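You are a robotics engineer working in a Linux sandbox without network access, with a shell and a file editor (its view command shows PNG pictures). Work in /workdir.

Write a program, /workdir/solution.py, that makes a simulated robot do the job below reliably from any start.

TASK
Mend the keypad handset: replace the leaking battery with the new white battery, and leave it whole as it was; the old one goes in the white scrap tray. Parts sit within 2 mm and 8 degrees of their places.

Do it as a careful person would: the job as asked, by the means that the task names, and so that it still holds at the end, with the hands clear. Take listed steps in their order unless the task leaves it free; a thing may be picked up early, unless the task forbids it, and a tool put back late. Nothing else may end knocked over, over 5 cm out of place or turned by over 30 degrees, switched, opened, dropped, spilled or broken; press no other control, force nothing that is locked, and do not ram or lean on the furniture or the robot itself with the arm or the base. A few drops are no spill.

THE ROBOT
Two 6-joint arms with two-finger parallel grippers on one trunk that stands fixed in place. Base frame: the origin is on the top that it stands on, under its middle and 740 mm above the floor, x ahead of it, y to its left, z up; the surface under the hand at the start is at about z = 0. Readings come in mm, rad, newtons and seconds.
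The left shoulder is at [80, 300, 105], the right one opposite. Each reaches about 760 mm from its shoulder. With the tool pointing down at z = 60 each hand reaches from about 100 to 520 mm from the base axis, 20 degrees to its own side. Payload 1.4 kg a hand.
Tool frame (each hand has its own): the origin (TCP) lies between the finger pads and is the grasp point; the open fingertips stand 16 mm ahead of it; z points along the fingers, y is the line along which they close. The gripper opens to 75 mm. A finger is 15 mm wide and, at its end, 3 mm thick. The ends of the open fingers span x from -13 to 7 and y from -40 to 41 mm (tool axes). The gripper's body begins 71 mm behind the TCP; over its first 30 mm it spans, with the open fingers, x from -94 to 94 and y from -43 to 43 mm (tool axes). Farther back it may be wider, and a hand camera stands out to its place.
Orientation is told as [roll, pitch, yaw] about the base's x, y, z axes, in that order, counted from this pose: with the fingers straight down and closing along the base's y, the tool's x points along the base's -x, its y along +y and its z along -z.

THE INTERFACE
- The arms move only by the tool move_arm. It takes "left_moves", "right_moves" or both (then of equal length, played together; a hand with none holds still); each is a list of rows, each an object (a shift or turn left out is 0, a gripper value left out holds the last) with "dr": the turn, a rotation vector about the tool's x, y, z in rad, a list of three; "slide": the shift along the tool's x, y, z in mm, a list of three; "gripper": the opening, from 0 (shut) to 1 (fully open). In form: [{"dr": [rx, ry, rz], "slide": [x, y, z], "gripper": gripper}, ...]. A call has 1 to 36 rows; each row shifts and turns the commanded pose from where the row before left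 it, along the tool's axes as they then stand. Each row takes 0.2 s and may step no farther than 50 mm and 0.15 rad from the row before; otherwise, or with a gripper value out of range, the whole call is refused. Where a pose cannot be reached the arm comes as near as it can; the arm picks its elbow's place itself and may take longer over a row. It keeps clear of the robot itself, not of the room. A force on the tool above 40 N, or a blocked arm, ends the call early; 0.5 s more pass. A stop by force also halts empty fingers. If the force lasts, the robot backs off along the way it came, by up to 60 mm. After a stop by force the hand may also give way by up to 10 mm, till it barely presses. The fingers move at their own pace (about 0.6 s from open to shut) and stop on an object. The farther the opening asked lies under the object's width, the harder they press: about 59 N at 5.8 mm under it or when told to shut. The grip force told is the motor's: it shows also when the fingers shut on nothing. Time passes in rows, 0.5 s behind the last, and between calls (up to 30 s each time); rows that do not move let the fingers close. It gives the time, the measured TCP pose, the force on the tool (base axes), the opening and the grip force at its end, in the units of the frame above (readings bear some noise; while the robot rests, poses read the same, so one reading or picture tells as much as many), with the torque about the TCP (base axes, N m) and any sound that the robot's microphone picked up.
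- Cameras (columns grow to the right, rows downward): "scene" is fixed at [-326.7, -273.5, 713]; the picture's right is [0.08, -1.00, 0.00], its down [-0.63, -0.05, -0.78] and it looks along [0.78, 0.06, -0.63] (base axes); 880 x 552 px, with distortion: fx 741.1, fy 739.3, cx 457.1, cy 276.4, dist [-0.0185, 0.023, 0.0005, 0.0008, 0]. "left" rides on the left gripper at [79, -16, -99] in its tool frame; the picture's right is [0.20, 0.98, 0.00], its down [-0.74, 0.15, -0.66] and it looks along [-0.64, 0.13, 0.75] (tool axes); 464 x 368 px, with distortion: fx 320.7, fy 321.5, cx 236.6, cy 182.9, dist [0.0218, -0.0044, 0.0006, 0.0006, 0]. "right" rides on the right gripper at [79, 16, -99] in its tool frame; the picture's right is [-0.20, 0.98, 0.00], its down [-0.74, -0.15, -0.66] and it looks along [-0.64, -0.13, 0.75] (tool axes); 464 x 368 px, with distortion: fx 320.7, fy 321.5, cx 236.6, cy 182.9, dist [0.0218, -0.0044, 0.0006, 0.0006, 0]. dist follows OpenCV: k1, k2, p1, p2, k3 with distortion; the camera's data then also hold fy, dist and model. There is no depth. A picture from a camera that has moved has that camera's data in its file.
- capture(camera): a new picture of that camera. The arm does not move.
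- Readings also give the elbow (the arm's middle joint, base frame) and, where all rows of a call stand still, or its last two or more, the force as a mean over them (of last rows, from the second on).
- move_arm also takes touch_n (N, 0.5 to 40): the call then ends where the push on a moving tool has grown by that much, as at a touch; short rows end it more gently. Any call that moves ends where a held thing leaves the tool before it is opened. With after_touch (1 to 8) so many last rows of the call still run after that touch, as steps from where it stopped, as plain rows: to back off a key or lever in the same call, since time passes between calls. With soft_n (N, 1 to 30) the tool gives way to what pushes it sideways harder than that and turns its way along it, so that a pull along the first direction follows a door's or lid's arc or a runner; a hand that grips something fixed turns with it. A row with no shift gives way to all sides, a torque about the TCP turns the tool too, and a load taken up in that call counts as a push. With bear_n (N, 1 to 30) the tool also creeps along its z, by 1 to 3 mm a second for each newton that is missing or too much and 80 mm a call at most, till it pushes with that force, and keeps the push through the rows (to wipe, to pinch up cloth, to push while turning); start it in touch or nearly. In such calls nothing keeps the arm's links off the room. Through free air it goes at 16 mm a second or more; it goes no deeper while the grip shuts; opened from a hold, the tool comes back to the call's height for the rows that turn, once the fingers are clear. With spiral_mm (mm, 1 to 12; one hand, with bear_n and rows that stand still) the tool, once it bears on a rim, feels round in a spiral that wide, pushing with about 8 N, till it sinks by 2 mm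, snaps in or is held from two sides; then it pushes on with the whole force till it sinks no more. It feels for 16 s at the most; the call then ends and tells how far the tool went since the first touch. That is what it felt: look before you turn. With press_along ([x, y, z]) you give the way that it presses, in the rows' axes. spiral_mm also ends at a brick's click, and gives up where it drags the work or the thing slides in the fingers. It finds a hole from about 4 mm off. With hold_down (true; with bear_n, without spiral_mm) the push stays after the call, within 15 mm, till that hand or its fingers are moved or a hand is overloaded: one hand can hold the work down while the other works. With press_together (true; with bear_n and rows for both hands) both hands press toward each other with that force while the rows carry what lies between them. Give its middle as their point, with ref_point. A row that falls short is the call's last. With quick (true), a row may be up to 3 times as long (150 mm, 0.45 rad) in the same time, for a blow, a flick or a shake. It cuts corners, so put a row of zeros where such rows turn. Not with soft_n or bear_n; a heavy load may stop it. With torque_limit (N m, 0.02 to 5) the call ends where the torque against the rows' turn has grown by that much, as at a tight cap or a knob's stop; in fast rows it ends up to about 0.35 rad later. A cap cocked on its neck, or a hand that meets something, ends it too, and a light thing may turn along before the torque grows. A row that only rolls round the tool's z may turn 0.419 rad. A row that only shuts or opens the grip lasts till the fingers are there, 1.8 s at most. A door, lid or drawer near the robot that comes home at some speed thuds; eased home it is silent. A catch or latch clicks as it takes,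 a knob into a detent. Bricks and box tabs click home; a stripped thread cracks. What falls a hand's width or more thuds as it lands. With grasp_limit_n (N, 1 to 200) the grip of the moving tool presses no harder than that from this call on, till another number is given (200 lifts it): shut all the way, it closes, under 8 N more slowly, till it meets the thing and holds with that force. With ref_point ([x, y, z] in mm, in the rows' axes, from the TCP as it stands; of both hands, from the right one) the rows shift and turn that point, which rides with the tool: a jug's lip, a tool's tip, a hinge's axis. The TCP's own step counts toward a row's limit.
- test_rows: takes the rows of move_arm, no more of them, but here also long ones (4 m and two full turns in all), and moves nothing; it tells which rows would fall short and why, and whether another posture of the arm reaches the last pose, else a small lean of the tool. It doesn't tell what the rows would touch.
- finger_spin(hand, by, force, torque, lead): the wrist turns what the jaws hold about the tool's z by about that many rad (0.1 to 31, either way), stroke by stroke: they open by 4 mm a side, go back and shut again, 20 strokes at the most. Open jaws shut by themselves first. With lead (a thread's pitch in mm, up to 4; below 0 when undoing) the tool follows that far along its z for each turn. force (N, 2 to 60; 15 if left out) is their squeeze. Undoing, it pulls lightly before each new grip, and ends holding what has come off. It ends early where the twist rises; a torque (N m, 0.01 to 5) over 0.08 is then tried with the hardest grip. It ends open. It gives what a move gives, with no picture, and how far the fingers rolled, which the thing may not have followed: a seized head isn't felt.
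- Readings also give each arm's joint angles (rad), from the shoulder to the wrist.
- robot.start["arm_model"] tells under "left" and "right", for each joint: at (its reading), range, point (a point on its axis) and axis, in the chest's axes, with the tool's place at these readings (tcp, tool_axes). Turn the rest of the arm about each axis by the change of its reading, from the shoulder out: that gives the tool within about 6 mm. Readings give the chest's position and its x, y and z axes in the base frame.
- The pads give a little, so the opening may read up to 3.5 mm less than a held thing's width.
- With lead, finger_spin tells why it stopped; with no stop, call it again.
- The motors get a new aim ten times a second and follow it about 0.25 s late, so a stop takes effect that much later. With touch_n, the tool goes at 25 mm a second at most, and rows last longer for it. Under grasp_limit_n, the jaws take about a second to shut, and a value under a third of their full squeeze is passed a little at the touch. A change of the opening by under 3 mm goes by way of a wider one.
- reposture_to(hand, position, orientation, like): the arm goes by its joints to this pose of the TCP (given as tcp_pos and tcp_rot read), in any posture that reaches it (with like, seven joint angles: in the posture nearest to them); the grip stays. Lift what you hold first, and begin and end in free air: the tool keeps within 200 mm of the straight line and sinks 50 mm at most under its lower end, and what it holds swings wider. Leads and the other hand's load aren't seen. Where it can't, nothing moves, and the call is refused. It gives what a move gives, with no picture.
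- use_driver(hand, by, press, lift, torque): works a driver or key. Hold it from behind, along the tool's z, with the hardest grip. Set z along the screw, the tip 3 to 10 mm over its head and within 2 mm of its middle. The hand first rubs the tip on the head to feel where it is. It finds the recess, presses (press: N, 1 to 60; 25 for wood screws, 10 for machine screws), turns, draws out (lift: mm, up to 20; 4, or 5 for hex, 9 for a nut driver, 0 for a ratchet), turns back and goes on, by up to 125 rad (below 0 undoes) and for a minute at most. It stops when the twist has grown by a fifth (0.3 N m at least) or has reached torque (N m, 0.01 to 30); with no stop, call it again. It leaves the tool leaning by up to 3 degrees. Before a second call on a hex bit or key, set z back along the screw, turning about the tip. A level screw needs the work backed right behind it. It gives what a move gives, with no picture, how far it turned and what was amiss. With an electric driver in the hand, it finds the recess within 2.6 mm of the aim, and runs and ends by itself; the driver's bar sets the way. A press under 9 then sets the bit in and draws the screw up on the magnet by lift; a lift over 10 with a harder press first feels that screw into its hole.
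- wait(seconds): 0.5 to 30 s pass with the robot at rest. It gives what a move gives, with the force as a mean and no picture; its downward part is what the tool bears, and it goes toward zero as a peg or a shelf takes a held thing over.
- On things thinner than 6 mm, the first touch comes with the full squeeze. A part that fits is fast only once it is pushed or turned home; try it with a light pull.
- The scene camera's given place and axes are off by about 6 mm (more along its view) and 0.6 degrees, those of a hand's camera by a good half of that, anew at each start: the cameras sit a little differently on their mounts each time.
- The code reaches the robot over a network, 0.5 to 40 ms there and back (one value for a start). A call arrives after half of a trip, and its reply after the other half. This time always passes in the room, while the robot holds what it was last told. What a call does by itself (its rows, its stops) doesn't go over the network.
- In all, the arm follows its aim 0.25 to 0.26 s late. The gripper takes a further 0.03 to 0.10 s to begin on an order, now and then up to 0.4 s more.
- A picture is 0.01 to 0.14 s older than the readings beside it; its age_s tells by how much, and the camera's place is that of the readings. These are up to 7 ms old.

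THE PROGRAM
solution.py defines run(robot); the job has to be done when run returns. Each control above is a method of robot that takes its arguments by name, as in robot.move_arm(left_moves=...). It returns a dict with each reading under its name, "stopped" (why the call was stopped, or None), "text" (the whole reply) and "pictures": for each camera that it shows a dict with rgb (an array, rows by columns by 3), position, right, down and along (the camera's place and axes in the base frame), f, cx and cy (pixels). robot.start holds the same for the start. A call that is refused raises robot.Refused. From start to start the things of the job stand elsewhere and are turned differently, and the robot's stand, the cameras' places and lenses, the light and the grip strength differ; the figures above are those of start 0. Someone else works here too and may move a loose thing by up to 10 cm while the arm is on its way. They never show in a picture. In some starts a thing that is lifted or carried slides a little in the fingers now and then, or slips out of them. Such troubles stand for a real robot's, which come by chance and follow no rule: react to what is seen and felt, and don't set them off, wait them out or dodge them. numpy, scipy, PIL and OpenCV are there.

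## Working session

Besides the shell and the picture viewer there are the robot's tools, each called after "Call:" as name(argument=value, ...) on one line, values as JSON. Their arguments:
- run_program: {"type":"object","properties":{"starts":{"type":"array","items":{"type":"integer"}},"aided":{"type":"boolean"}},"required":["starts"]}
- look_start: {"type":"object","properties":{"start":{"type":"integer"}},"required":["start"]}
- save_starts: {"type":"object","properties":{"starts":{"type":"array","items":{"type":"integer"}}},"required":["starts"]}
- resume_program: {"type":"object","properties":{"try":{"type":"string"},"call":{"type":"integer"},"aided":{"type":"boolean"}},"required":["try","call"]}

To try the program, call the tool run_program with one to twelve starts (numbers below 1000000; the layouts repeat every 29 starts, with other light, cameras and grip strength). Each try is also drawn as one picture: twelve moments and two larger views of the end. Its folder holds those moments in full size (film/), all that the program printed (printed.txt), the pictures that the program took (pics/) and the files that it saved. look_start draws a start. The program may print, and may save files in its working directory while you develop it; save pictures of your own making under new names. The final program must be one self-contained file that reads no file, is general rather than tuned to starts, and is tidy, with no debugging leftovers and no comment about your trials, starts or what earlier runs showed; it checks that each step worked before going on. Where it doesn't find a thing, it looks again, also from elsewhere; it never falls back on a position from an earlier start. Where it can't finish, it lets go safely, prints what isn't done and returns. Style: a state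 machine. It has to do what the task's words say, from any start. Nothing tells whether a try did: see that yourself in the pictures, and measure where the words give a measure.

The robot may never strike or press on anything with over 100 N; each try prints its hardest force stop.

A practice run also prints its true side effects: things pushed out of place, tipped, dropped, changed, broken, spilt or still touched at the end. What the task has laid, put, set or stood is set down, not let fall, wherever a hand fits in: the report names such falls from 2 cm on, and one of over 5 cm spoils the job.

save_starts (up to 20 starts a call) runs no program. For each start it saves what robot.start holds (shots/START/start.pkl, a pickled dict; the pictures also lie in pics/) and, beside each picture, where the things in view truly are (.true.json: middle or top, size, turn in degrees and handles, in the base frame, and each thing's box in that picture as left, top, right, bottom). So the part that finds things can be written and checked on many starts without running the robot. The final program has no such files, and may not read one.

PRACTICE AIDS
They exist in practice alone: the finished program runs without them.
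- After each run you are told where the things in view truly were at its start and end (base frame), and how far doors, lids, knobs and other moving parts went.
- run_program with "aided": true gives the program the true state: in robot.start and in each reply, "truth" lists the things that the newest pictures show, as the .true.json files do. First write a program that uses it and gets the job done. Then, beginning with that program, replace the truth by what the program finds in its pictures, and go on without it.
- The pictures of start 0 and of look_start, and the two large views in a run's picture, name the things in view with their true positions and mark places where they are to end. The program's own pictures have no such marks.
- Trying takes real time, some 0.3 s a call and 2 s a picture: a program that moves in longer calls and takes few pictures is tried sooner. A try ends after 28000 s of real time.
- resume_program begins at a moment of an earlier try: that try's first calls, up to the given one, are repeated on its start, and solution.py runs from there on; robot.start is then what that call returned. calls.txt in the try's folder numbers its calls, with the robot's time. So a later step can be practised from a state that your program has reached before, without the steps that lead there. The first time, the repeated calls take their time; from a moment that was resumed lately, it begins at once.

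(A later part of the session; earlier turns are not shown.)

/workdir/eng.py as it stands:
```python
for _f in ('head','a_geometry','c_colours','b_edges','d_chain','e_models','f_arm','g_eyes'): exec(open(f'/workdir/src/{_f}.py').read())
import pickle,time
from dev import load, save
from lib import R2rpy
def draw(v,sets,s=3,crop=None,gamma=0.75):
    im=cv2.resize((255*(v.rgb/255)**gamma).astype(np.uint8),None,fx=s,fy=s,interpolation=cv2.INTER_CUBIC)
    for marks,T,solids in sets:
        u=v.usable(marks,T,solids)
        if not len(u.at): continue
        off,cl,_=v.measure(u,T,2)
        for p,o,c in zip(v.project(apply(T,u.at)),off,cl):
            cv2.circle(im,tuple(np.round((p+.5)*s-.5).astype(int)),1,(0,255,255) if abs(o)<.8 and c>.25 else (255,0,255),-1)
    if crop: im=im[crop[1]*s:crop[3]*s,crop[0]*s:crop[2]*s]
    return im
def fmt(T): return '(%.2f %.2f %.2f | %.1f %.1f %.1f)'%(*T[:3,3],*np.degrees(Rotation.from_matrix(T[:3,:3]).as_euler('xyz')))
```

```bash
cd /workdir; ls; wc -l src/*; cat build.py; cat harness.py; cat replay.py
```

```text
__pycache__
build.py
collect.py
dev.py
eng.py
fing.pkl
harness.py
ins.py
jl.py
lib.py
mont.py
mv.py
pics
posed.pkl
replay.py
repose.py
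runs
shots
solution.py
src
start0
t1.py
t10.py
t11.py
t12.py
t13.py
t14.py
t15.py
t2.py
t3.py
t4.py
t5.py
t6.py
t7.py
t8.py
t9.py
tr.sh
v
views.pkl
vis0.py
x1.py
x2.py
   68 src/a_geometry.py
  250 src/b_edges.py
   23 src/c_colours.py
   46 src/d_chain.py
  131 src/e_models.py
  116 src/f_arm.py
  229 src/g_eyes.py
  347 src/h_job.py
    4 src/head.py
 1214 total
import sys,re
# build.py final | dev [extra.py] [run call]
parts=['head','a_geometry','c_colours','b_edges','d_chain','e_models','f_arm','g_eyes','h_job']
def source():
    return '\n\n\n'.join(open(f'/workdir/src/{p}.py').read().strip('\n') for p in parts)+'\n'
def dev(extra=None,resume=None):
    s=source()
    body=s[s.index('# -------- states'):]
    states=sorted(set(re.findall(r'self\.(\w+)\b(?![\(\w.\[])',' '.join(l for l in body.split('\n') if 'return ' in l)))&set(re.findall(r'def (\w+)\(self\):',body))|{'survey'})
    s+='\nSTATES_=%r\nRESUME_=%r\n'%(states,resume)+open('/workdir/harness.py').read()
    if extra: s+='\n'+open(extra).read()
    return s
if __name__=='__main__':
    a=sys.argv[1:]
    if a[0]=='final': s=source()
    else:
        extra=[x for x in a[1:] if x.endswith('.py')]; r=[x for x in a[1:] if not x.endswith('.py')]
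        s=dev(extra[0] if extra else None,(r[0],int(r[1])) if r else None)
    compile(s,'solution.py','exec'); open('/workdir/solution.py','w').write(s); print(len(s.split('\n')),'lines')

# ================= development harness
import pickle, time, os, sys, traceback
np.set_printoptions(precision=2, suppress=True, linewidth=200)
def fmt(T): return '(%.2f %.2f %.2f | %.1f %.1f %.1f)'%(*T[:3,3],*np.degrees(Rotation.from_matrix(T[:3,:3]).as_euler('xyz')))
class Rec:
    def __init__(s,robot):
        s.robot=robot; s.start=robot.start; s.Refused=robot.Refused; s.log=[('start',{},robot.start)]; s.n=0; s.pics=0
    def __getattr__(s,name):
        def call(**k):
            r=getattr(s.robot,name)(**k); s.log.append((name,k,r)); s.n+=1; s.pics+=name=='capture'; return r
        return call
LOG=[]; CTX={}
def P(*a):
    t=' '.join(str(x) for x in a); LOG.append(t)
    if CTX.get('echo'): print(t)
def after(cls,name,fn):
    old=getattr(cls,name)
    def new(self,*a,**k):
        r=old(self,*a,**k); fn(self,r,*a,**k); return r
    new.__name__=name; new.__qualname__=old.__qualname__; setattr(cls,name,new)
def _read(a,r,reply):
    ex=[l for l in reply['text'].split('\n') if not l.startswith(('t:','left_','right_','chest','right joints','stops so far'))]
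    CTX['t']=reply.get('t')
    if ex or reply['stopped']: P('      >>',reply['stopped'],' / '.join(ex)[:300])
after(Arm,'read',_read)
def _move(a,r,goal,*x,**k):
    d=a.pose[:3,3]-goal[:3,3]; P('    move miss',d,np.degrees(rotvec(a.pose@inv(goal))),'F',a.force,'gap',a.gap)
after(Arm,'move',_move)
for _n in ('push','shift','grip','rub'): after(Arm,_n,lambda a,r,*x,_n=_n,**k: P('   ',_n,str(x).replace('array','').replace('np.float64',''),k or '',fmt(CTX['job'].eyes.hand),'F',a.force,'gap',a.gap))
def _fit(v,r,marks,*a,**k): CTX.setdefault('fits',[]).append((marks,r))
after(View,'fit',_fit)
def _look(j,v):
    CTX['view']=v; CTX.setdefault('views',{})[CTX['rec'].n]=v if CTX.get('keep') else None
    s='  look#%d'%CTX['rec'].n+('' if getattr(v,'placed',0) else ' UNPLACED')+' hand '+fmt(j.eyes.hand)
    s+=' d%.1f%s'%(np.linalg.norm((j.eyes.hand-CTX['guess'])[:3,3]),'' if len(j.eyes.drift.places) and (j.eyes.drift.places[-1]==j.eyes.drift.last).all() else '?')
    if j.hold is not None:
        f=[f for m,f in CTX['fits'] if m is j.part.marks][-1]
        s+=' hold %s %.2f/%d'%(fmt(j.hold),f.share,f.seen)
        if j.aim==HOME: s+=' hs(%.1f %.1f %.1f) err '%(*j.handset[:2,3],np.degrees(yaw_of(j.handset)))+fmt(j.offset())
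        elif j.target is not None: s+=' err '+fmt(inv(j.target)@j.known[j.part])
    CTX['fits']=[]; P(s)
    if 'onlook' in CTX: CTX['onlook'](j,v)
after(Job,'look',_look)
after(Eyes,'look',lambda e,v: CTX.update(guess=e.hand))
def _sight(j,r,view,thing,*a,**k):
    fs=[f for m,f in CTX['fits'] if m is thing.marks]
    P('    sight',thing.name,r,fmt(j.known[thing]) if thing in j.known else None,' '.join('%.2f/%d'%(f.share,f.seen) for f in fs[:8])); CTX['fits']=[]
after(Job,'sight',_sight)
def snapshot(j,name):
    things={v:k for k,v in globals().items() if isinstance(v,Thing)}
    class Pk(pickle.Pickler):
        def persistent_id(s,o):
            if isinstance(o,Thing): return things[o]
            if o is CTX['rec']: return 'rec'
            if o is j.arm: return 'arm'
    import io; b=io.BytesIO()
    d={k:v for k,v in j.__dict__.items() if k not in('arm','eyes','survey') and not isinstance(v,View)}
    Pk(b).dump((name,d,{k:v for k,v in j.eyes.__dict__.items()},{k:v for k,v in j.arm.__dict__.items() if k!='chain'},j.arm.chain.__dict__))
    return b.getvalue()
def restore(rec,blob):
    import io
    j=Job.__new__(Job); j.arm=Arm.__new__(Arm); j.eyes=Eyes.__new__(Eyes); j.arm.chain=Chain.__new__(Chain)
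    class Up(pickle.Unpickler):
        def persistent_load(s,k): return rec if k=='rec' else j.arm if k=='arm' else globals()[k]
    name,d,e,a,c=Up(io.BytesIO(blob)).load()
    j.__dict__.update(d); j.eyes.__dict__.update(e); j.arm.__dict__.update(a); j.arm.chain.__dict__.update(c)
    return j,name
SNAPS={}
def _state(name):
    old=getattr(Job,name)
    def new(j):
        n=CTX['rec'].n+CTX.get('offset',0)
        P('== %s [%s] call %d t=%s'%(name,j.steps[0][0].name+' '+j.steps[0][1] if j.steps else '',n,CTX.get('t')))
        CTX['path'].append(name)
        SNAPS.setdefault(n,snapshot(j,name)); return old(j)
    new.__name__=name; setattr(Job,name,new)
for _n in STATES_:
    if hasattr(Job,_n): _state(_n)
def run(robot):
    rec=CTX['rec']=Rec(robot); t0=time.time(); CTX['path']=[]
    try:
        if RESUME_:
            j,name=restore(rec,pickle.load(open('/workdir/runs/%s/snaps.pkl'%RESUME_[0],'rb'))[RESUME_[1]]); CTX['offset']=RESUME_[1]
            setattr(j,'survey',getattr(j,name))
        else: j=Job(rec)
        CTX['job']=j
        if 'experiment' in globals(): experiment(j)
        else: j.run()
    except Exception:
        P(traceback.format_exc()); print(traceback.format_exc()[-600:])
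    finally:
        if not CTX.get('echo'):
            open('trace.txt','w').write('\n'.join(LOG)+'\n')
            pickle.dump(rec.log,open('log.pkl','wb')); pickle.dump(SNAPS,open('snaps.pkl','wb'))
        print('calls',rec.n,'pics',rec.pics,'real %.0f'%(time.time()-t0),'t',CTX.get('t'),'states',len(CTX['path']),'finds',CTX['path'].count('find'))
# replays a try offline with the current sources; keeps views
import sys,pickle,build,os
from dev import save
def replay(rn,start_call=None,stop=None,echo=False,onlook=None,own=False,extra=None):
    log=pickle.load(open(f'/workdir/runs/{rn}/log.pkl','rb'))
    class Done(BaseException): pass
    class R:
        class Refused(Exception): pass
        def __init__(s): s.i=start_call or 0; s.start=log[0][2]
        def __getattr__(s,name):
            def call(**k):
                s.i+=1
                if s.i>=len(log) or (stop and s.i>stop) or log[s.i][0]!=name: raise Done
                return log[s.i][2]
            return call
    G={}; exec(build.dev(extra,(rn,start_call) if start_call else None),G)
    G['CTX'].update(keep=True,echo=True)
    if not echo: G['print']=lambda *a,**k: None
    if onlook: G['CTX']['onlook']=onlook
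    try: G['run'](R())
    except Done: pass
    G['views']={k+(start_call or 0):v for k,v in G['CTX'].get('views',{}).items()}; G['job']=G['CTX']['job']
    exec(open('/workdir/eng.py').read().split('from lib import R2rpy')[1],G); G['save']=save
    G.pop('print',None) if 0 else None; return {k:v for k,v in G.items() if k not in ('print','__builtins__')}
```

```bash
cd /workdir; cat src/head.py src/a_geometry.py src/c_colours.py src/e_models.py
```

```text
import cv2
import numpy as np
from scipy.ndimage import gaussian_filter1d
from scipy.spatial.transform import Rotation
# ---------------------------------------------------------------- geometry

def pose(t=(0, 0, 0), R=None):
    T = np.eye(4)
    T[:3, 3] = t
    if R is not None:
        T[:3, :3] = R
    return T


def turn(v):
    return cv2.Rodrigues(np.array(v, float))[0]


def rotvec(R):
    return Rotation.from_matrix(R[:3, :3]).as_rotvec()


def flat(x, y, z, yaw=0.0):
    return pose((x, y, z), turn((0, 0, yaw)))


def inv(T):
    return pose(-T[:3, :3].T @ T[:3, 3], T[:3, :3].T)


def apply(T, P):
    return np.asarray(P, float) @ T[:3, :3].T + T[:3, 3]


def raised(T, dz):
    return pose((0, 0, dz)) @ T


def yaw_of(T):
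    return float(np.arctan2(T[1, 0], T[0, 0]))


def tilt_of(T):
    return float(np.arccos(np.clip(T[2, 2], -1, 1)))


def wrap(angle):
    return (angle + np.pi) % (2 * np.pi) - np.pi


def screw(T):
    """A pose as six numbers: shift and rotation vector."""
    return np.r_[T[:3, 3], rotvec(T)]


def unscrew(v):
    return pose(v[:3], turn(v[3:]))


def apart(a, b):
    """How far two poses are from each other: level distance, height and angle."""
    shift = a[:3, 3] - b[:3, 3]
    return float(np.hypot(*shift[:2])), float(abs(shift[2])), float(np.linalg.norm(rotvec(inv(a) @ b)))


def close(a, b, xy, z, degrees):
    return bool(np.all(np.array(apart(a, b)) <= (xy, z, np.radians(degrees))))


def spread(xy, z, tilt, yaw):
    """Uncertainty of a pose, from millimetres and degrees."""
    return np.r_[xy, xy, z, np.radians([tilt, tilt, yaw])]
# ---------------------------------------------------------------- colours

ANY, RED, GREEN, YELLOW, BLUE, BROWN, PALE, GREY = range(8)


def colour_maps(rgb):
    """For each colour, how well each pixel matches it, from 0 to 1. The red board sets the white balance."""
    r, g, b = cv2.split(cv2.GaussianBlur(rgb, (0, 0), 0.6))
    board = (r > 1.5 * g) & (r > 1.3 * b) & (g < 1.5 * b) & (r > 50) & (r < 240)
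    if board.mean() > 0.05:
        g, b = (c * np.float32(0.42 / np.median(c[board] / r[board])) for c in (g, b))
    top = np.maximum(np.maximum(r, g), b) + 8

    def ramp(value, low, high):
        return np.clip((value - low) / (high - low), 0, 1)

    red = ramp((r - g) / top, 0.2, 0.34) * ramp((g - b) / top, 0.2, 0.12)
    green = ramp((g - np.maximum(r, b)) / top, 0.06, 0.14) * ramp((g - b) / top, 0.14, 0.22)
    yellow = ramp((g - b) / top, 0.26, 0.38) * ramp((r - g) / top, 0.0, 0.08)
    blue = ramp((b - r) / top, 0.2, 0.34)
    grey = 1 - np.maximum.reduce([red, green, yellow, blue])
    return {ANY: np.ones_like(r), RED: red, GREEN: green, YELLOW: yellow, BLUE: blue,
            BROWN: ramp((r - b) / top, 0.3, 0.4) * (1 - red), PALE: grey * ramp(top, 70, 95), GREY: grey}
# ---------------------------------------------------------------- the things of the job
# The board's frame has its origin in the middle of the nest, on the board, with x toward the
# handset's foot. A part's frame has its origin in the middle of its top, with x along its length.

HERE = np.eye(4)
FENCE, DECK, BLOCKS, HEAD = 6.75, 7.75, 13.75, 19.85        # heights over the board
BAY = 14.45                                                 # the bay's middle along the handset
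FENCE_PLAN = [(-30, 30, 25.6, 35.2), (-30, 30, -35.2, -25.6), (-72.1, -60.6, -15.1, 15.1), (60.6, 72.1, -15.1, 15.1)]
FENCES = joined(outline(*plan, FENCE, ANY, FENCE, 1.5) for plan in FENCE_PLAN)
FENCE_SOLIDS = [(HERE, (x0, y0, 0), (x1, y1, FENCE)) for x0, x1, y0, y1 in FENCE_PLAN]

HANDSET = (joined(line((x, -18, HEAD), (x, -2, HEAD), LIGHT_LINE, ANY, width=1.3, pitch=1.5)
                  for x in -46.4 + 3.0 * np.arange(-2, 3))
           + outline(-60, -31, -25, 25, HEAD - 0.1, GREY, 19.0, 8.0, "SWN"))
HANDSET_BOXES = [((-60, -25, 0), (60, 25, DECK)), ((-60, -25, 0), (-31, 25, HEAD - 0.2)),
                 ((-28.3, -22.6, 0), (-12.5, 22.6, BLOCKS)), ((41.3, -22.6, 0), (57.3, 22.6, BLOCKS))]
HANDSET_BOXES += [((x, y, 0), (x + 10.6, y + 5.1, BLOCKS)) for x in (-12.5, 30.7) for y in (-22.6, 17.5)]

# One finger's edge against the board, from the middle of its tip: forward, outward, up.
FINGER = np.array([(-5.95, 20.05, 57.6), (-5.94, 7.62, 27.86), (-6.1, 2.56, 0.68), (-5.08, 0.2, 0.34),
                   (5.08, 0.09, 0.54), (17.64, 0.15, 14.17), (48.47, 2.22, 48.28)])


def finger_edges(gap):
    return [(FINGER + (0, gap / 2, 0)) * (1, side, 1) for side in (1, -1)]


def finger_marks(gap):
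    left, right = finger_edges(gap)
    return joined(line(a, b, STEP, GREY, pitch=1.2, margin=0.6)
                  for edge in (left, right[::-1]) for a, b in zip(edge, edge[1:]))


def grid_marks(phase, middle, radius=150.0):
    """The board's printed squares round a point."""
    xs, ys = (p + 20.0 * np.arange(np.ceil((m - radius - p) / 20), (m + radius - p) / 20)
              for p, m in zip(phase, middle))
    lines = [((x, ys[0], 0), (x, ys[-1], 0)) for x in xs] + [((xs[0], y, 0), (xs[-1], y, 0)) for y in ys]
    return joined(line(a, b, GRID_LINE, RED, pitch=4.0, margin=2.0) for a, b in lines)


class Thing:
    """What a thing looks like. Its face and what surrounds it are patches: (colour, weight, rectangles)."""

    def __init__(self, name, size, marks, face, surround, least=0.72, symmetric=True):
        self.name, self.marks, self.least, self.symmetric = name, marks, least, symmetric
        self.face, self.patches = face, face + surround
        self.length, self.width, self.height = size
        self.levels = [self.height]     # the heights at which its top may lie
        self.box = ((-self.length / 2, -self.width / 2, -self.height), (self.length / 2, self.width / 2, 0.0))
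        self.corners = np.array(np.meshgrid(*zip(*self.box))).reshape(3, -1).T
        self.templates = [(yaw, self.template(yaw)) for yaw in np.radians(np.arange(-90, 90 if symmetric else 270, 7.5))]

    def template(self, yaw):
        half = int(max(np.abs(plans).max() for _, _, plans in self.patches) * 1.3 / CELL)
        offsets = CELL * (np.mgrid[:2 * half + 1, :2 * half + 1].transpose(1, 2, 0) - half)
        x, y = (offsets @ turn((0, 0, yaw))[:2, :2]).transpose(2, 0, 1)
        kernels = {}
        for colour, weight, plans in self.patches:
            inside = np.any([(x >= x0) & (x <= x1) & (y >= y0) & (y <= y1) for x0, x1, y0, y1 in plans], axis=0)
            kernels[colour] = kernels.get(colour, 0.0) + weight * inside / inside.sum()
        return kernels

    def shares(self, view, T, colour, plans):
        """How much of each of these rectangles has the colour; None where too little of it shows."""
        for x0, x1, y0, y1 in plans:
            points = apply(T, np.mgrid[x0 + 0.5:x1, y0 + 0.5:y1, 0:1].reshape(3, -1).T)
            shown = view.shows(points)
            yield np.mean(view.colour_at(colour, points[shown]) > 0.5) if shown.mean() > 0.4 else None

    def matches(self, view, T):
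        """Whether the thing's own face shows there, in its colours."""
        return all(share is not None and (share > 0.65 if weight > 0 else share < 0.35)
                   for colour, weight, plans in self.face for share in self.shares(view, T, colour, plans))


class Part(Thing):
    """A thing that the hand moves. The fingertips go depth below its top.

    Seated, its top is at seat; it stands higher by rim where it misses the way in.
    """

    def __init__(self, name, size, marks, face, surround, seat, rim, depth, squeeze, snaps):
        super().__init__(name, size, marks, face, surround, symmetric=snaps)
        self.seat, self.rim, self.depth, self.squeeze, self.snaps = seat, rim, depth, squeeze, snaps
        self.levels += [self.height + FENCE, seat]


def ring(x0, x1, y0, y1, inner=2.0, outer=8.0):
    a, b = inner, outer
    return [(x0 - b, x1 + b, y1 + a, y1 + b), (x0 - b, x1 + b, y0 - b, y0 - a),
            (x0 - b, x0 - a, y0 - a, y1 + a), (x1 + a, x1 + b, y0 - a, y1 + a)]


def plate(name, size, colour, corner, ribs, rib_size, seat, rim, depth):
    plan = (-size[0] / 2, size[0] / 2, -size[1] / 2, size[1] / 2)
    marks = outline(*plan, 0, colour, size[2], corner) + joined(
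        line((x, -rib_size[0] / 2, 0), (x, rib_size[0] / 2, 0), DARK_LINE, ANY, width=rib_size[1], pitch=3.0)
        for x in ribs)
    return Part(name, size, marks, [(colour, 1, [plan])], [(colour, -1, ring(*plan))], seat, rim, depth, 200, True)


class Battery(Part):
    """Both batteries have a blue band at their contacts; the leaking one has brown stains."""

    def __init__(self, name, stained):
        plan, band = (-26.5, 26.5, -17, 17), (-26.5, -19.6, -17, 17)
        marks = (outline(*plan, 0, ANY, 6.0, 1.5, "ESN") + outline(*band, 0, BLUE, 6.0, 1.5, "W")
                 + outline(*band, 0, BLUE, 0.0, 1.5, "E"))
        face = [(BLUE, 0.7, [(-26.5, -19.6, -17, -7), (-26.5, -19.6, 7, 17)]), (RED, -0.3, [plan])]
        surround = [(BLUE, -0.7, ring(*band)), (RED, 0.3, ring(*plan))]
        super().__init__(name, (53, 34, 6), marks, face, surround, BLOCKS, 6.0, 5.2, 30 if stained else 200, False)
        self.stained = stained

    def matches(self, view, T):
        stains = next(self.shares(view, T, BROWN, [(-18, 24, -14, 14)]))
        return super().matches(view, T) and stains is not None and (stains > 0.1) == self.stained


COVER = plate("green cover", (89.9, 50, 11), GREEN, 5.0, 10.0 * np.arange(-3, 4), (32, 2.4), 19.65, 9.2, 8.5)
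LID = plate("yellow lid", (64.1, 42, 4), YELLOW, 6.0, (-16, 0, 16), (30, 1.5), 17.65, 2.8, 7.0)
OLD_BATTERY, NEW_BATTERY = Battery("leaking battery", True), Battery("new battery", False)
NEST = FENCES + HANDSET + COVER.marks.moved(flat(BAY, 0, COVER.seat))
TRAY_PLAN = (-42.5, 42.5, -57.5, 57.5)
TRAY = Thing("scrap tray", (85, 115, 20),
             outline(*TRAY_PLAN, 0, PALE, 20.0, 10.0) + outline(*TRAY_PLAN, -20, ANY, -20.0, 10.0),
             [(PALE, 1, [TRAY_PLAN])], [(RED, 1, ring(*TRAY_PLAN, 8.0, 18.0))], least=0.55)
TRAY_FLOOR = 4.0
RAIL_PLAN = [(x - 2, x + 2, -15, 15) for x in (-20, 20)]
RAILS = Thing("empty rails", (44, 30, FENCE), joined(outline(*plan, 0, GREY, FENCE) for plan in RAIL_PLAN),
              [(RED, -1, RAIL_PLAN), (RED, 1, [(-9, 9, -15, 15)] + ring(-22, 22, -15, 15, 8.0, 13.0))], [])
```

```bash
cd /workdir; cat src/g_eyes.py
```

```text
# ---------------------------------------------------------------- seeing with the hand's camera

class Drift:
    """How the hand's true pose differs from the read one. This changes smoothly from place to place."""

    SCALE = np.array([1, 1, 1, 100, 100, 100])

    def __init__(self):
        self.places, self.errors = np.zeros((0, 6)), np.zeros((0, 6))
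        self.last, self.rest = np.zeros(6), np.zeros(6)

    @staticmethod
    def kinship(a, b):
        squares = ((a[:, None] - b[None]) ** 2).sum(2)
        return 400 * np.exp(-squares / (2 * 400 ** 2)) + np.exp(-squares / (2 * 80 ** 2))

    def trend(self, place):
        if not len(self.places):
            return np.zeros(6)
        mean = self.errors.mean(0)
        weights = np.linalg.solve(self.kinship(self.places, self.places) + 0.4 * np.eye(len(self.places)),
                                  self.errors - mean)
        return mean + self.kinship(place[None], self.places)[0] @ weights

    def note(self, read, true, sure):
        """A sure note counts for good; any other only near by and till the next one."""
        error = np.r_[(true - read)[:3, 3], rotvec(true @ inv(read))]
        self.last = screw(read) * self.SCALE
        if sure:
            self.places, self.errors = np.r_[self.places, [self.last]], np.r_[self.errors, [error]]
        self.rest = error - self.trend(self.last)

    def distance(self, read):
        return np.linalg.norm(screw(read) * self.SCALE - self.last)

    def error(self, read):
        return self.trend(screw(read) * self.SCALE) + self.rest * np.exp(-0.5 * (self.distance(read) / 100) ** 2)

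    def true(self, read):
        error = self.error(read)
        return pose(read[:3, 3] + error[:3], turn(error[3:]) @ read[:3, :3])

    def read(self, true):
        read = true
        for _ in range(3):
            error = self.error(read)
            read = pose(true[:3, 3] - error[:3], turn(-error[3:]) @ true[:3, :3])
        return read


class Eyes:
    """Keeps the hand's true pose over the board, and finds things there."""

    def __init__(self, robot, arm):
        self.robot, self.arm = robot, arm
        self.mount = inv(arm.pose) @ View(robot.start["pictures"][SIDE]).T
        self.frame, self.drift = HERE, Drift()      # the board's frame in the base's, as the motors read it
        self.phase = None                           # of the board's squares
        self.solids = []                            # what may hide an edge
        self.clear = np.zeros((CELLS, CELLS), bool)

    @property
    def read(self):
        return inv(self.frame) @ self.arm.pose

    @property
    def hand(self):
        return self.drift.true(self.read)

    def as_read(self, goal):
        return self.frame @ self.drift.read(goal)

    def rebase(self, hand):
        """Begins a new frame, in which the hand is here. A slight turn is put down to the arm."""
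        yaw = yaw_of(self.arm.pose @ inv(hand))
        R = turn((0, 0, yaw if abs(yaw) > 0.12 else 0.0))
        self.frame, self.drift = pose(self.arm.pose[:3, 3] - R @ hand[:3, 3], R), Drift()
        self.drift.note(self.read, hand, True)

    def calibrate(self):
        """Finds how the camera sits on the hand from the open fingers in its picture."""
        view = self.capture()
        view.T = self.mount
        fit = view.fit(finger_marks(self.arm.gap), HERE, spread(4, 4, 0.3, 0.3), reach=30)
        if fit.share > 0.75:
            self.mount = inv(fit.T) @ self.mount
        return fit.share > 0.75

    def capture(self):
        view = View(self.robot.capture(camera=SIDE)["pictures"][SIDE])
        view.T = self.hand @ self.mount
        view.blocked[int(0.82 * view.height):] = 1
        return view

    def look(self):
        """A new picture, with the fingers left out."""
        view, hand = self.capture(), self.hand
        for edge in finger_edges(self.arm.gap):
            inner = edge[:2] * (1, 0, 1) + edge[3] * (0, 1, 0)
            view.block(apply(hand, np.r_[edge[1:6], inner[1:]]))
            view.block(apply(hand, np.r_[edge[[0, 1, 5, 6]], inner, edge[[0, 6]] + (0, 0, 18)]))
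        return view

    def place(self, view):
        """Places the camera by the board's squares; the nest's fences tell which square is which."""
        guess, pivot = view.T, flat(*self.hand[:2, 3], 0)
        doubt = min(1.2 + 0.025 * self.drift.distance(self.read), 5.0)
        for start in [(0, 0), (0, 10), (10, 0), (10, 10)][:4 if doubt > 2 else 1]:
            view.T = flat(*start, 0) @ guess
            if self.on_squares(view, pivot, doubt):
                break
        else:
            view.T = guess
            return
        view.T = flat(*20 * np.round((guess - view.T)[:2, 3] / 20), 0) @ view.T
        sure = False
        for shift in sorted(20 * (np.mgrid[:3, :3].reshape(2, -1).T - 1), key=np.linalg.norm):
            nest = flat(*shift, 0)
            fit = view.fit(FENCES, nest, spread(0.4, 0.05, 0.02, 0.1), [(nest @ T, *box) for T, *box in self.solids])
            if fit.share > 0.7 and fit.seen > 40:
                view.T, sure = inv(nest) @ view.T, True
                break
        view.placed = True
        self.drift.note(self.read, view.T @ inv(self.mount), sure)
        colours, known = view.from_above([RED], 0.0)
        known[known] = ~hidden(np.c_[RASTER, np.zeros(len(RASTER))][known.ravel()], view.T[:3, 3], self.solids)
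        self.clear[known] = colours[RED][known] > 0.3

    def on_squares(self, view, pivot, doubt):
        for reach in (int(5 * doubt) + 2, 0):
            grid = self.squares(view, self.phase, pivot[:2, 3])
            fit = view.fit((grid + FENCES).moved(inv(pivot)), pivot, spread(doubt, 0.9 + doubt / 3, 0.8, 0.6),
                           self.solids, reach)
            view.T = pivot @ inv(fit.T) @ view.T
        return all(view.agreement(grid[np.abs(grid.along[:, k]) > 0.5], HERE, self.solids) > 0.4 for k in (0, 1))

    @staticmethod
    def squares(view, phase, middle):
        """The lines of the squares that lie free and near enough to be seen."""
        grid = grid_marks(phase, middle)
        on_board = view.sample(cv2.erode(view.colours[RED], np.ones((7, 7))), view.project(grid.at)[None])[0] > 0.5
        return grid[on_board & (np.linalg.norm(grid.at - view.T[:3, 3], axis=1) < 280)]

    def find_nest(self, view):
        """Finds the closed handset in its nest by its cover, and makes the nest the frame of all poses."""
        fits = [Fit(HERE, 0.0, 0)]
        for rough in self.sweep(view, COVER, COVER.seat - 3):
            rough = raised(rough, 3)
            for cover in (view.fit(COVER.marks, rough, spread(4, 5, 2.5, 4), reach=24).T, rough):
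                for yaw in (0, np.pi):
                    guess = cover @ flat(0, 0, 0, yaw) @ flat(-BAY, 0, -COVER.seat)
                    guess = view.fit(NEST, guess, spread(3, 4, 2.5, 3), reach=18).T
                    solids = [(guess @ T, *box) for T, *box in self.solids]
                    fits.append(view.fit(NEST, guess, spread(1.5, 2, 1.5, 1), solids, 8))
        best = max(fits, key=lambda fit: fit.share * fit.seen)
        if best.share < 0.8 or best.seen < 0.4 * len(NEST.at):
            return False
        view.T = inv(best.T) @ view.T
        self.rebase(view.T @ inv(self.mount))
        return True

    def find_squares(self, view):
        """Finds where the lines of the board's squares lie about the nest."""
        steps = np.arange(-100, 100, 0.25)
        points = np.stack(np.meshgrid(steps, steps, [0.0], indexing="ij"), -1).reshape(-1, 3)
        uv = view.project(points).reshape(len(steps), len(steps), 2)
        board = view.sample(cv2.erode(view.colours[RED], np.ones((9, 9))), uv) > 0.5
        board &= view.shows(points).reshape(board.shape)
        level = np.log(view.sample(view.rgb, uv)[..., 0] + 10)
        phase = []
        for axis in (0, 1):
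            dark = (gaussian_filter1d(level, 5, axis) - gaussian_filter1d(level, 1, axis)).clip(-0.02, 0.02)
            phase.append(steps[(dark * board).sum(1 - axis).reshape(-1, 80).sum(0).argmax()])
        for _ in range(2):
            grid = view.fit(self.squares(view, phase, (0, 0)), HERE, spread(1.0, 1.0, 0.7, 0.6), self.solids, 5)
            nest = view.fit(NEST, grid.T, spread(1.0, 0.02, 0.01, 0.02), self.solids, 5)
            phase = phase - (inv(grid.T) @ nest.T)[:2, 3]
            view.T = inv(nest.T) @ view.T
        if min(grid.share / 0.4, nest.share / 0.8) < 1:
            return False
        self.phase = phase
        self.rebase(view.T @ inv(self.mount))
        return True

    @staticmethod
    def sweep(view, thing, z, count=3):
        """The poses at this height at which the thing's colours match the picture best."""
        colours, known = view.from_above({colour for colour, _, _ in thing.patches}, z)
        layers = {colour: (layer - 0.5) * known for colour, layer in colours.items()}
        scores = np.array([sum(cv2.filter2D(layers[colour], -1, kernel, borderType=cv2.BORDER_CONSTANT)
                               for colour, kernel in kernels.items()) for _, kernels in thing.templates])
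        scores = scores.reshape(len(scores), -1)
        best, found = scores.max(0), []
        while len(found) < count and best.max() > 0.3:
            cell = best.argmax()
            found.append(flat(*RASTER[cell], z, thing.templates[scores[:, cell].argmax()][0]))
            best[np.linalg.norm(RASTER - RASTER[cell], axis=1) < 0.7 * thing.width] = 0
        return found

    def follow(self, view, thing, guess, sigma, reach):
        """Fits a lying thing near a guess. One that is nearly level at a known height is taken to be so."""
        fit = view.fit(thing.marks, guess, sigma, reach=reach)
        if reach > 12:
            fit = view.fit(thing.marks, fit.T, np.minimum(sigma, spread(2, 2, 4, 2)), reach=8)
        z = min(thing.levels, key=lambda level: abs(level - fit.T[2, 3]))
        if abs(z - fit.T[2, 3]) < 1.2 and tilt_of(fit.T) < 0.04:
            level = view.fit(thing.marks, self.slid(view, fit.T, z), spread(1, 0.05, 0.05, 1), reach=4)
            fit = level if level.share > fit.share - 0.1 else fit
        good = fit.share >= thing.least and fit.seen > 0.4 * len(thing.marks.at) and thing.matches(view, fit.T)
        return fit if good else None

    @staticmethod
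    def slid(view, T, z):
        """The level pose at height z that lies on the same line of sight."""
        eye = view.T[:3, 3]
        return flat(*eye + (T[:3, 3] - eye) * (eye[2] - z) / (eye[2] - T[2, 3]), yaw_of(T))

    def spot(self, view, thing):
        """Seeks the thing anywhere in the picture: lying level, else leaning on something."""
        roughs, doubt = self.sweep(view, thing, np.mean(thing.levels) - thing.height / 3), 2 + thing.height / 5
        passes = [(thing.levels, spread(doubt, 0.7, 0.5, 4), int(5 * doubt))]
        if isinstance(thing, Part):
            passes.append((thing.height + np.array([4, 10, 16]), spread(doubt, 3, 9, 6), 26))
        fits = []
        for heights, sigma, reach in passes:
            fits += [self.follow(view, thing, self.slid(view, rough, z), sigma, reach) for rough in roughs for z in heights]
            if any(fit and fit.share > 0.9 for fit in fits):
                break
        return max(filter(None, fits), key=lambda fit: fit.share, default=None)
```

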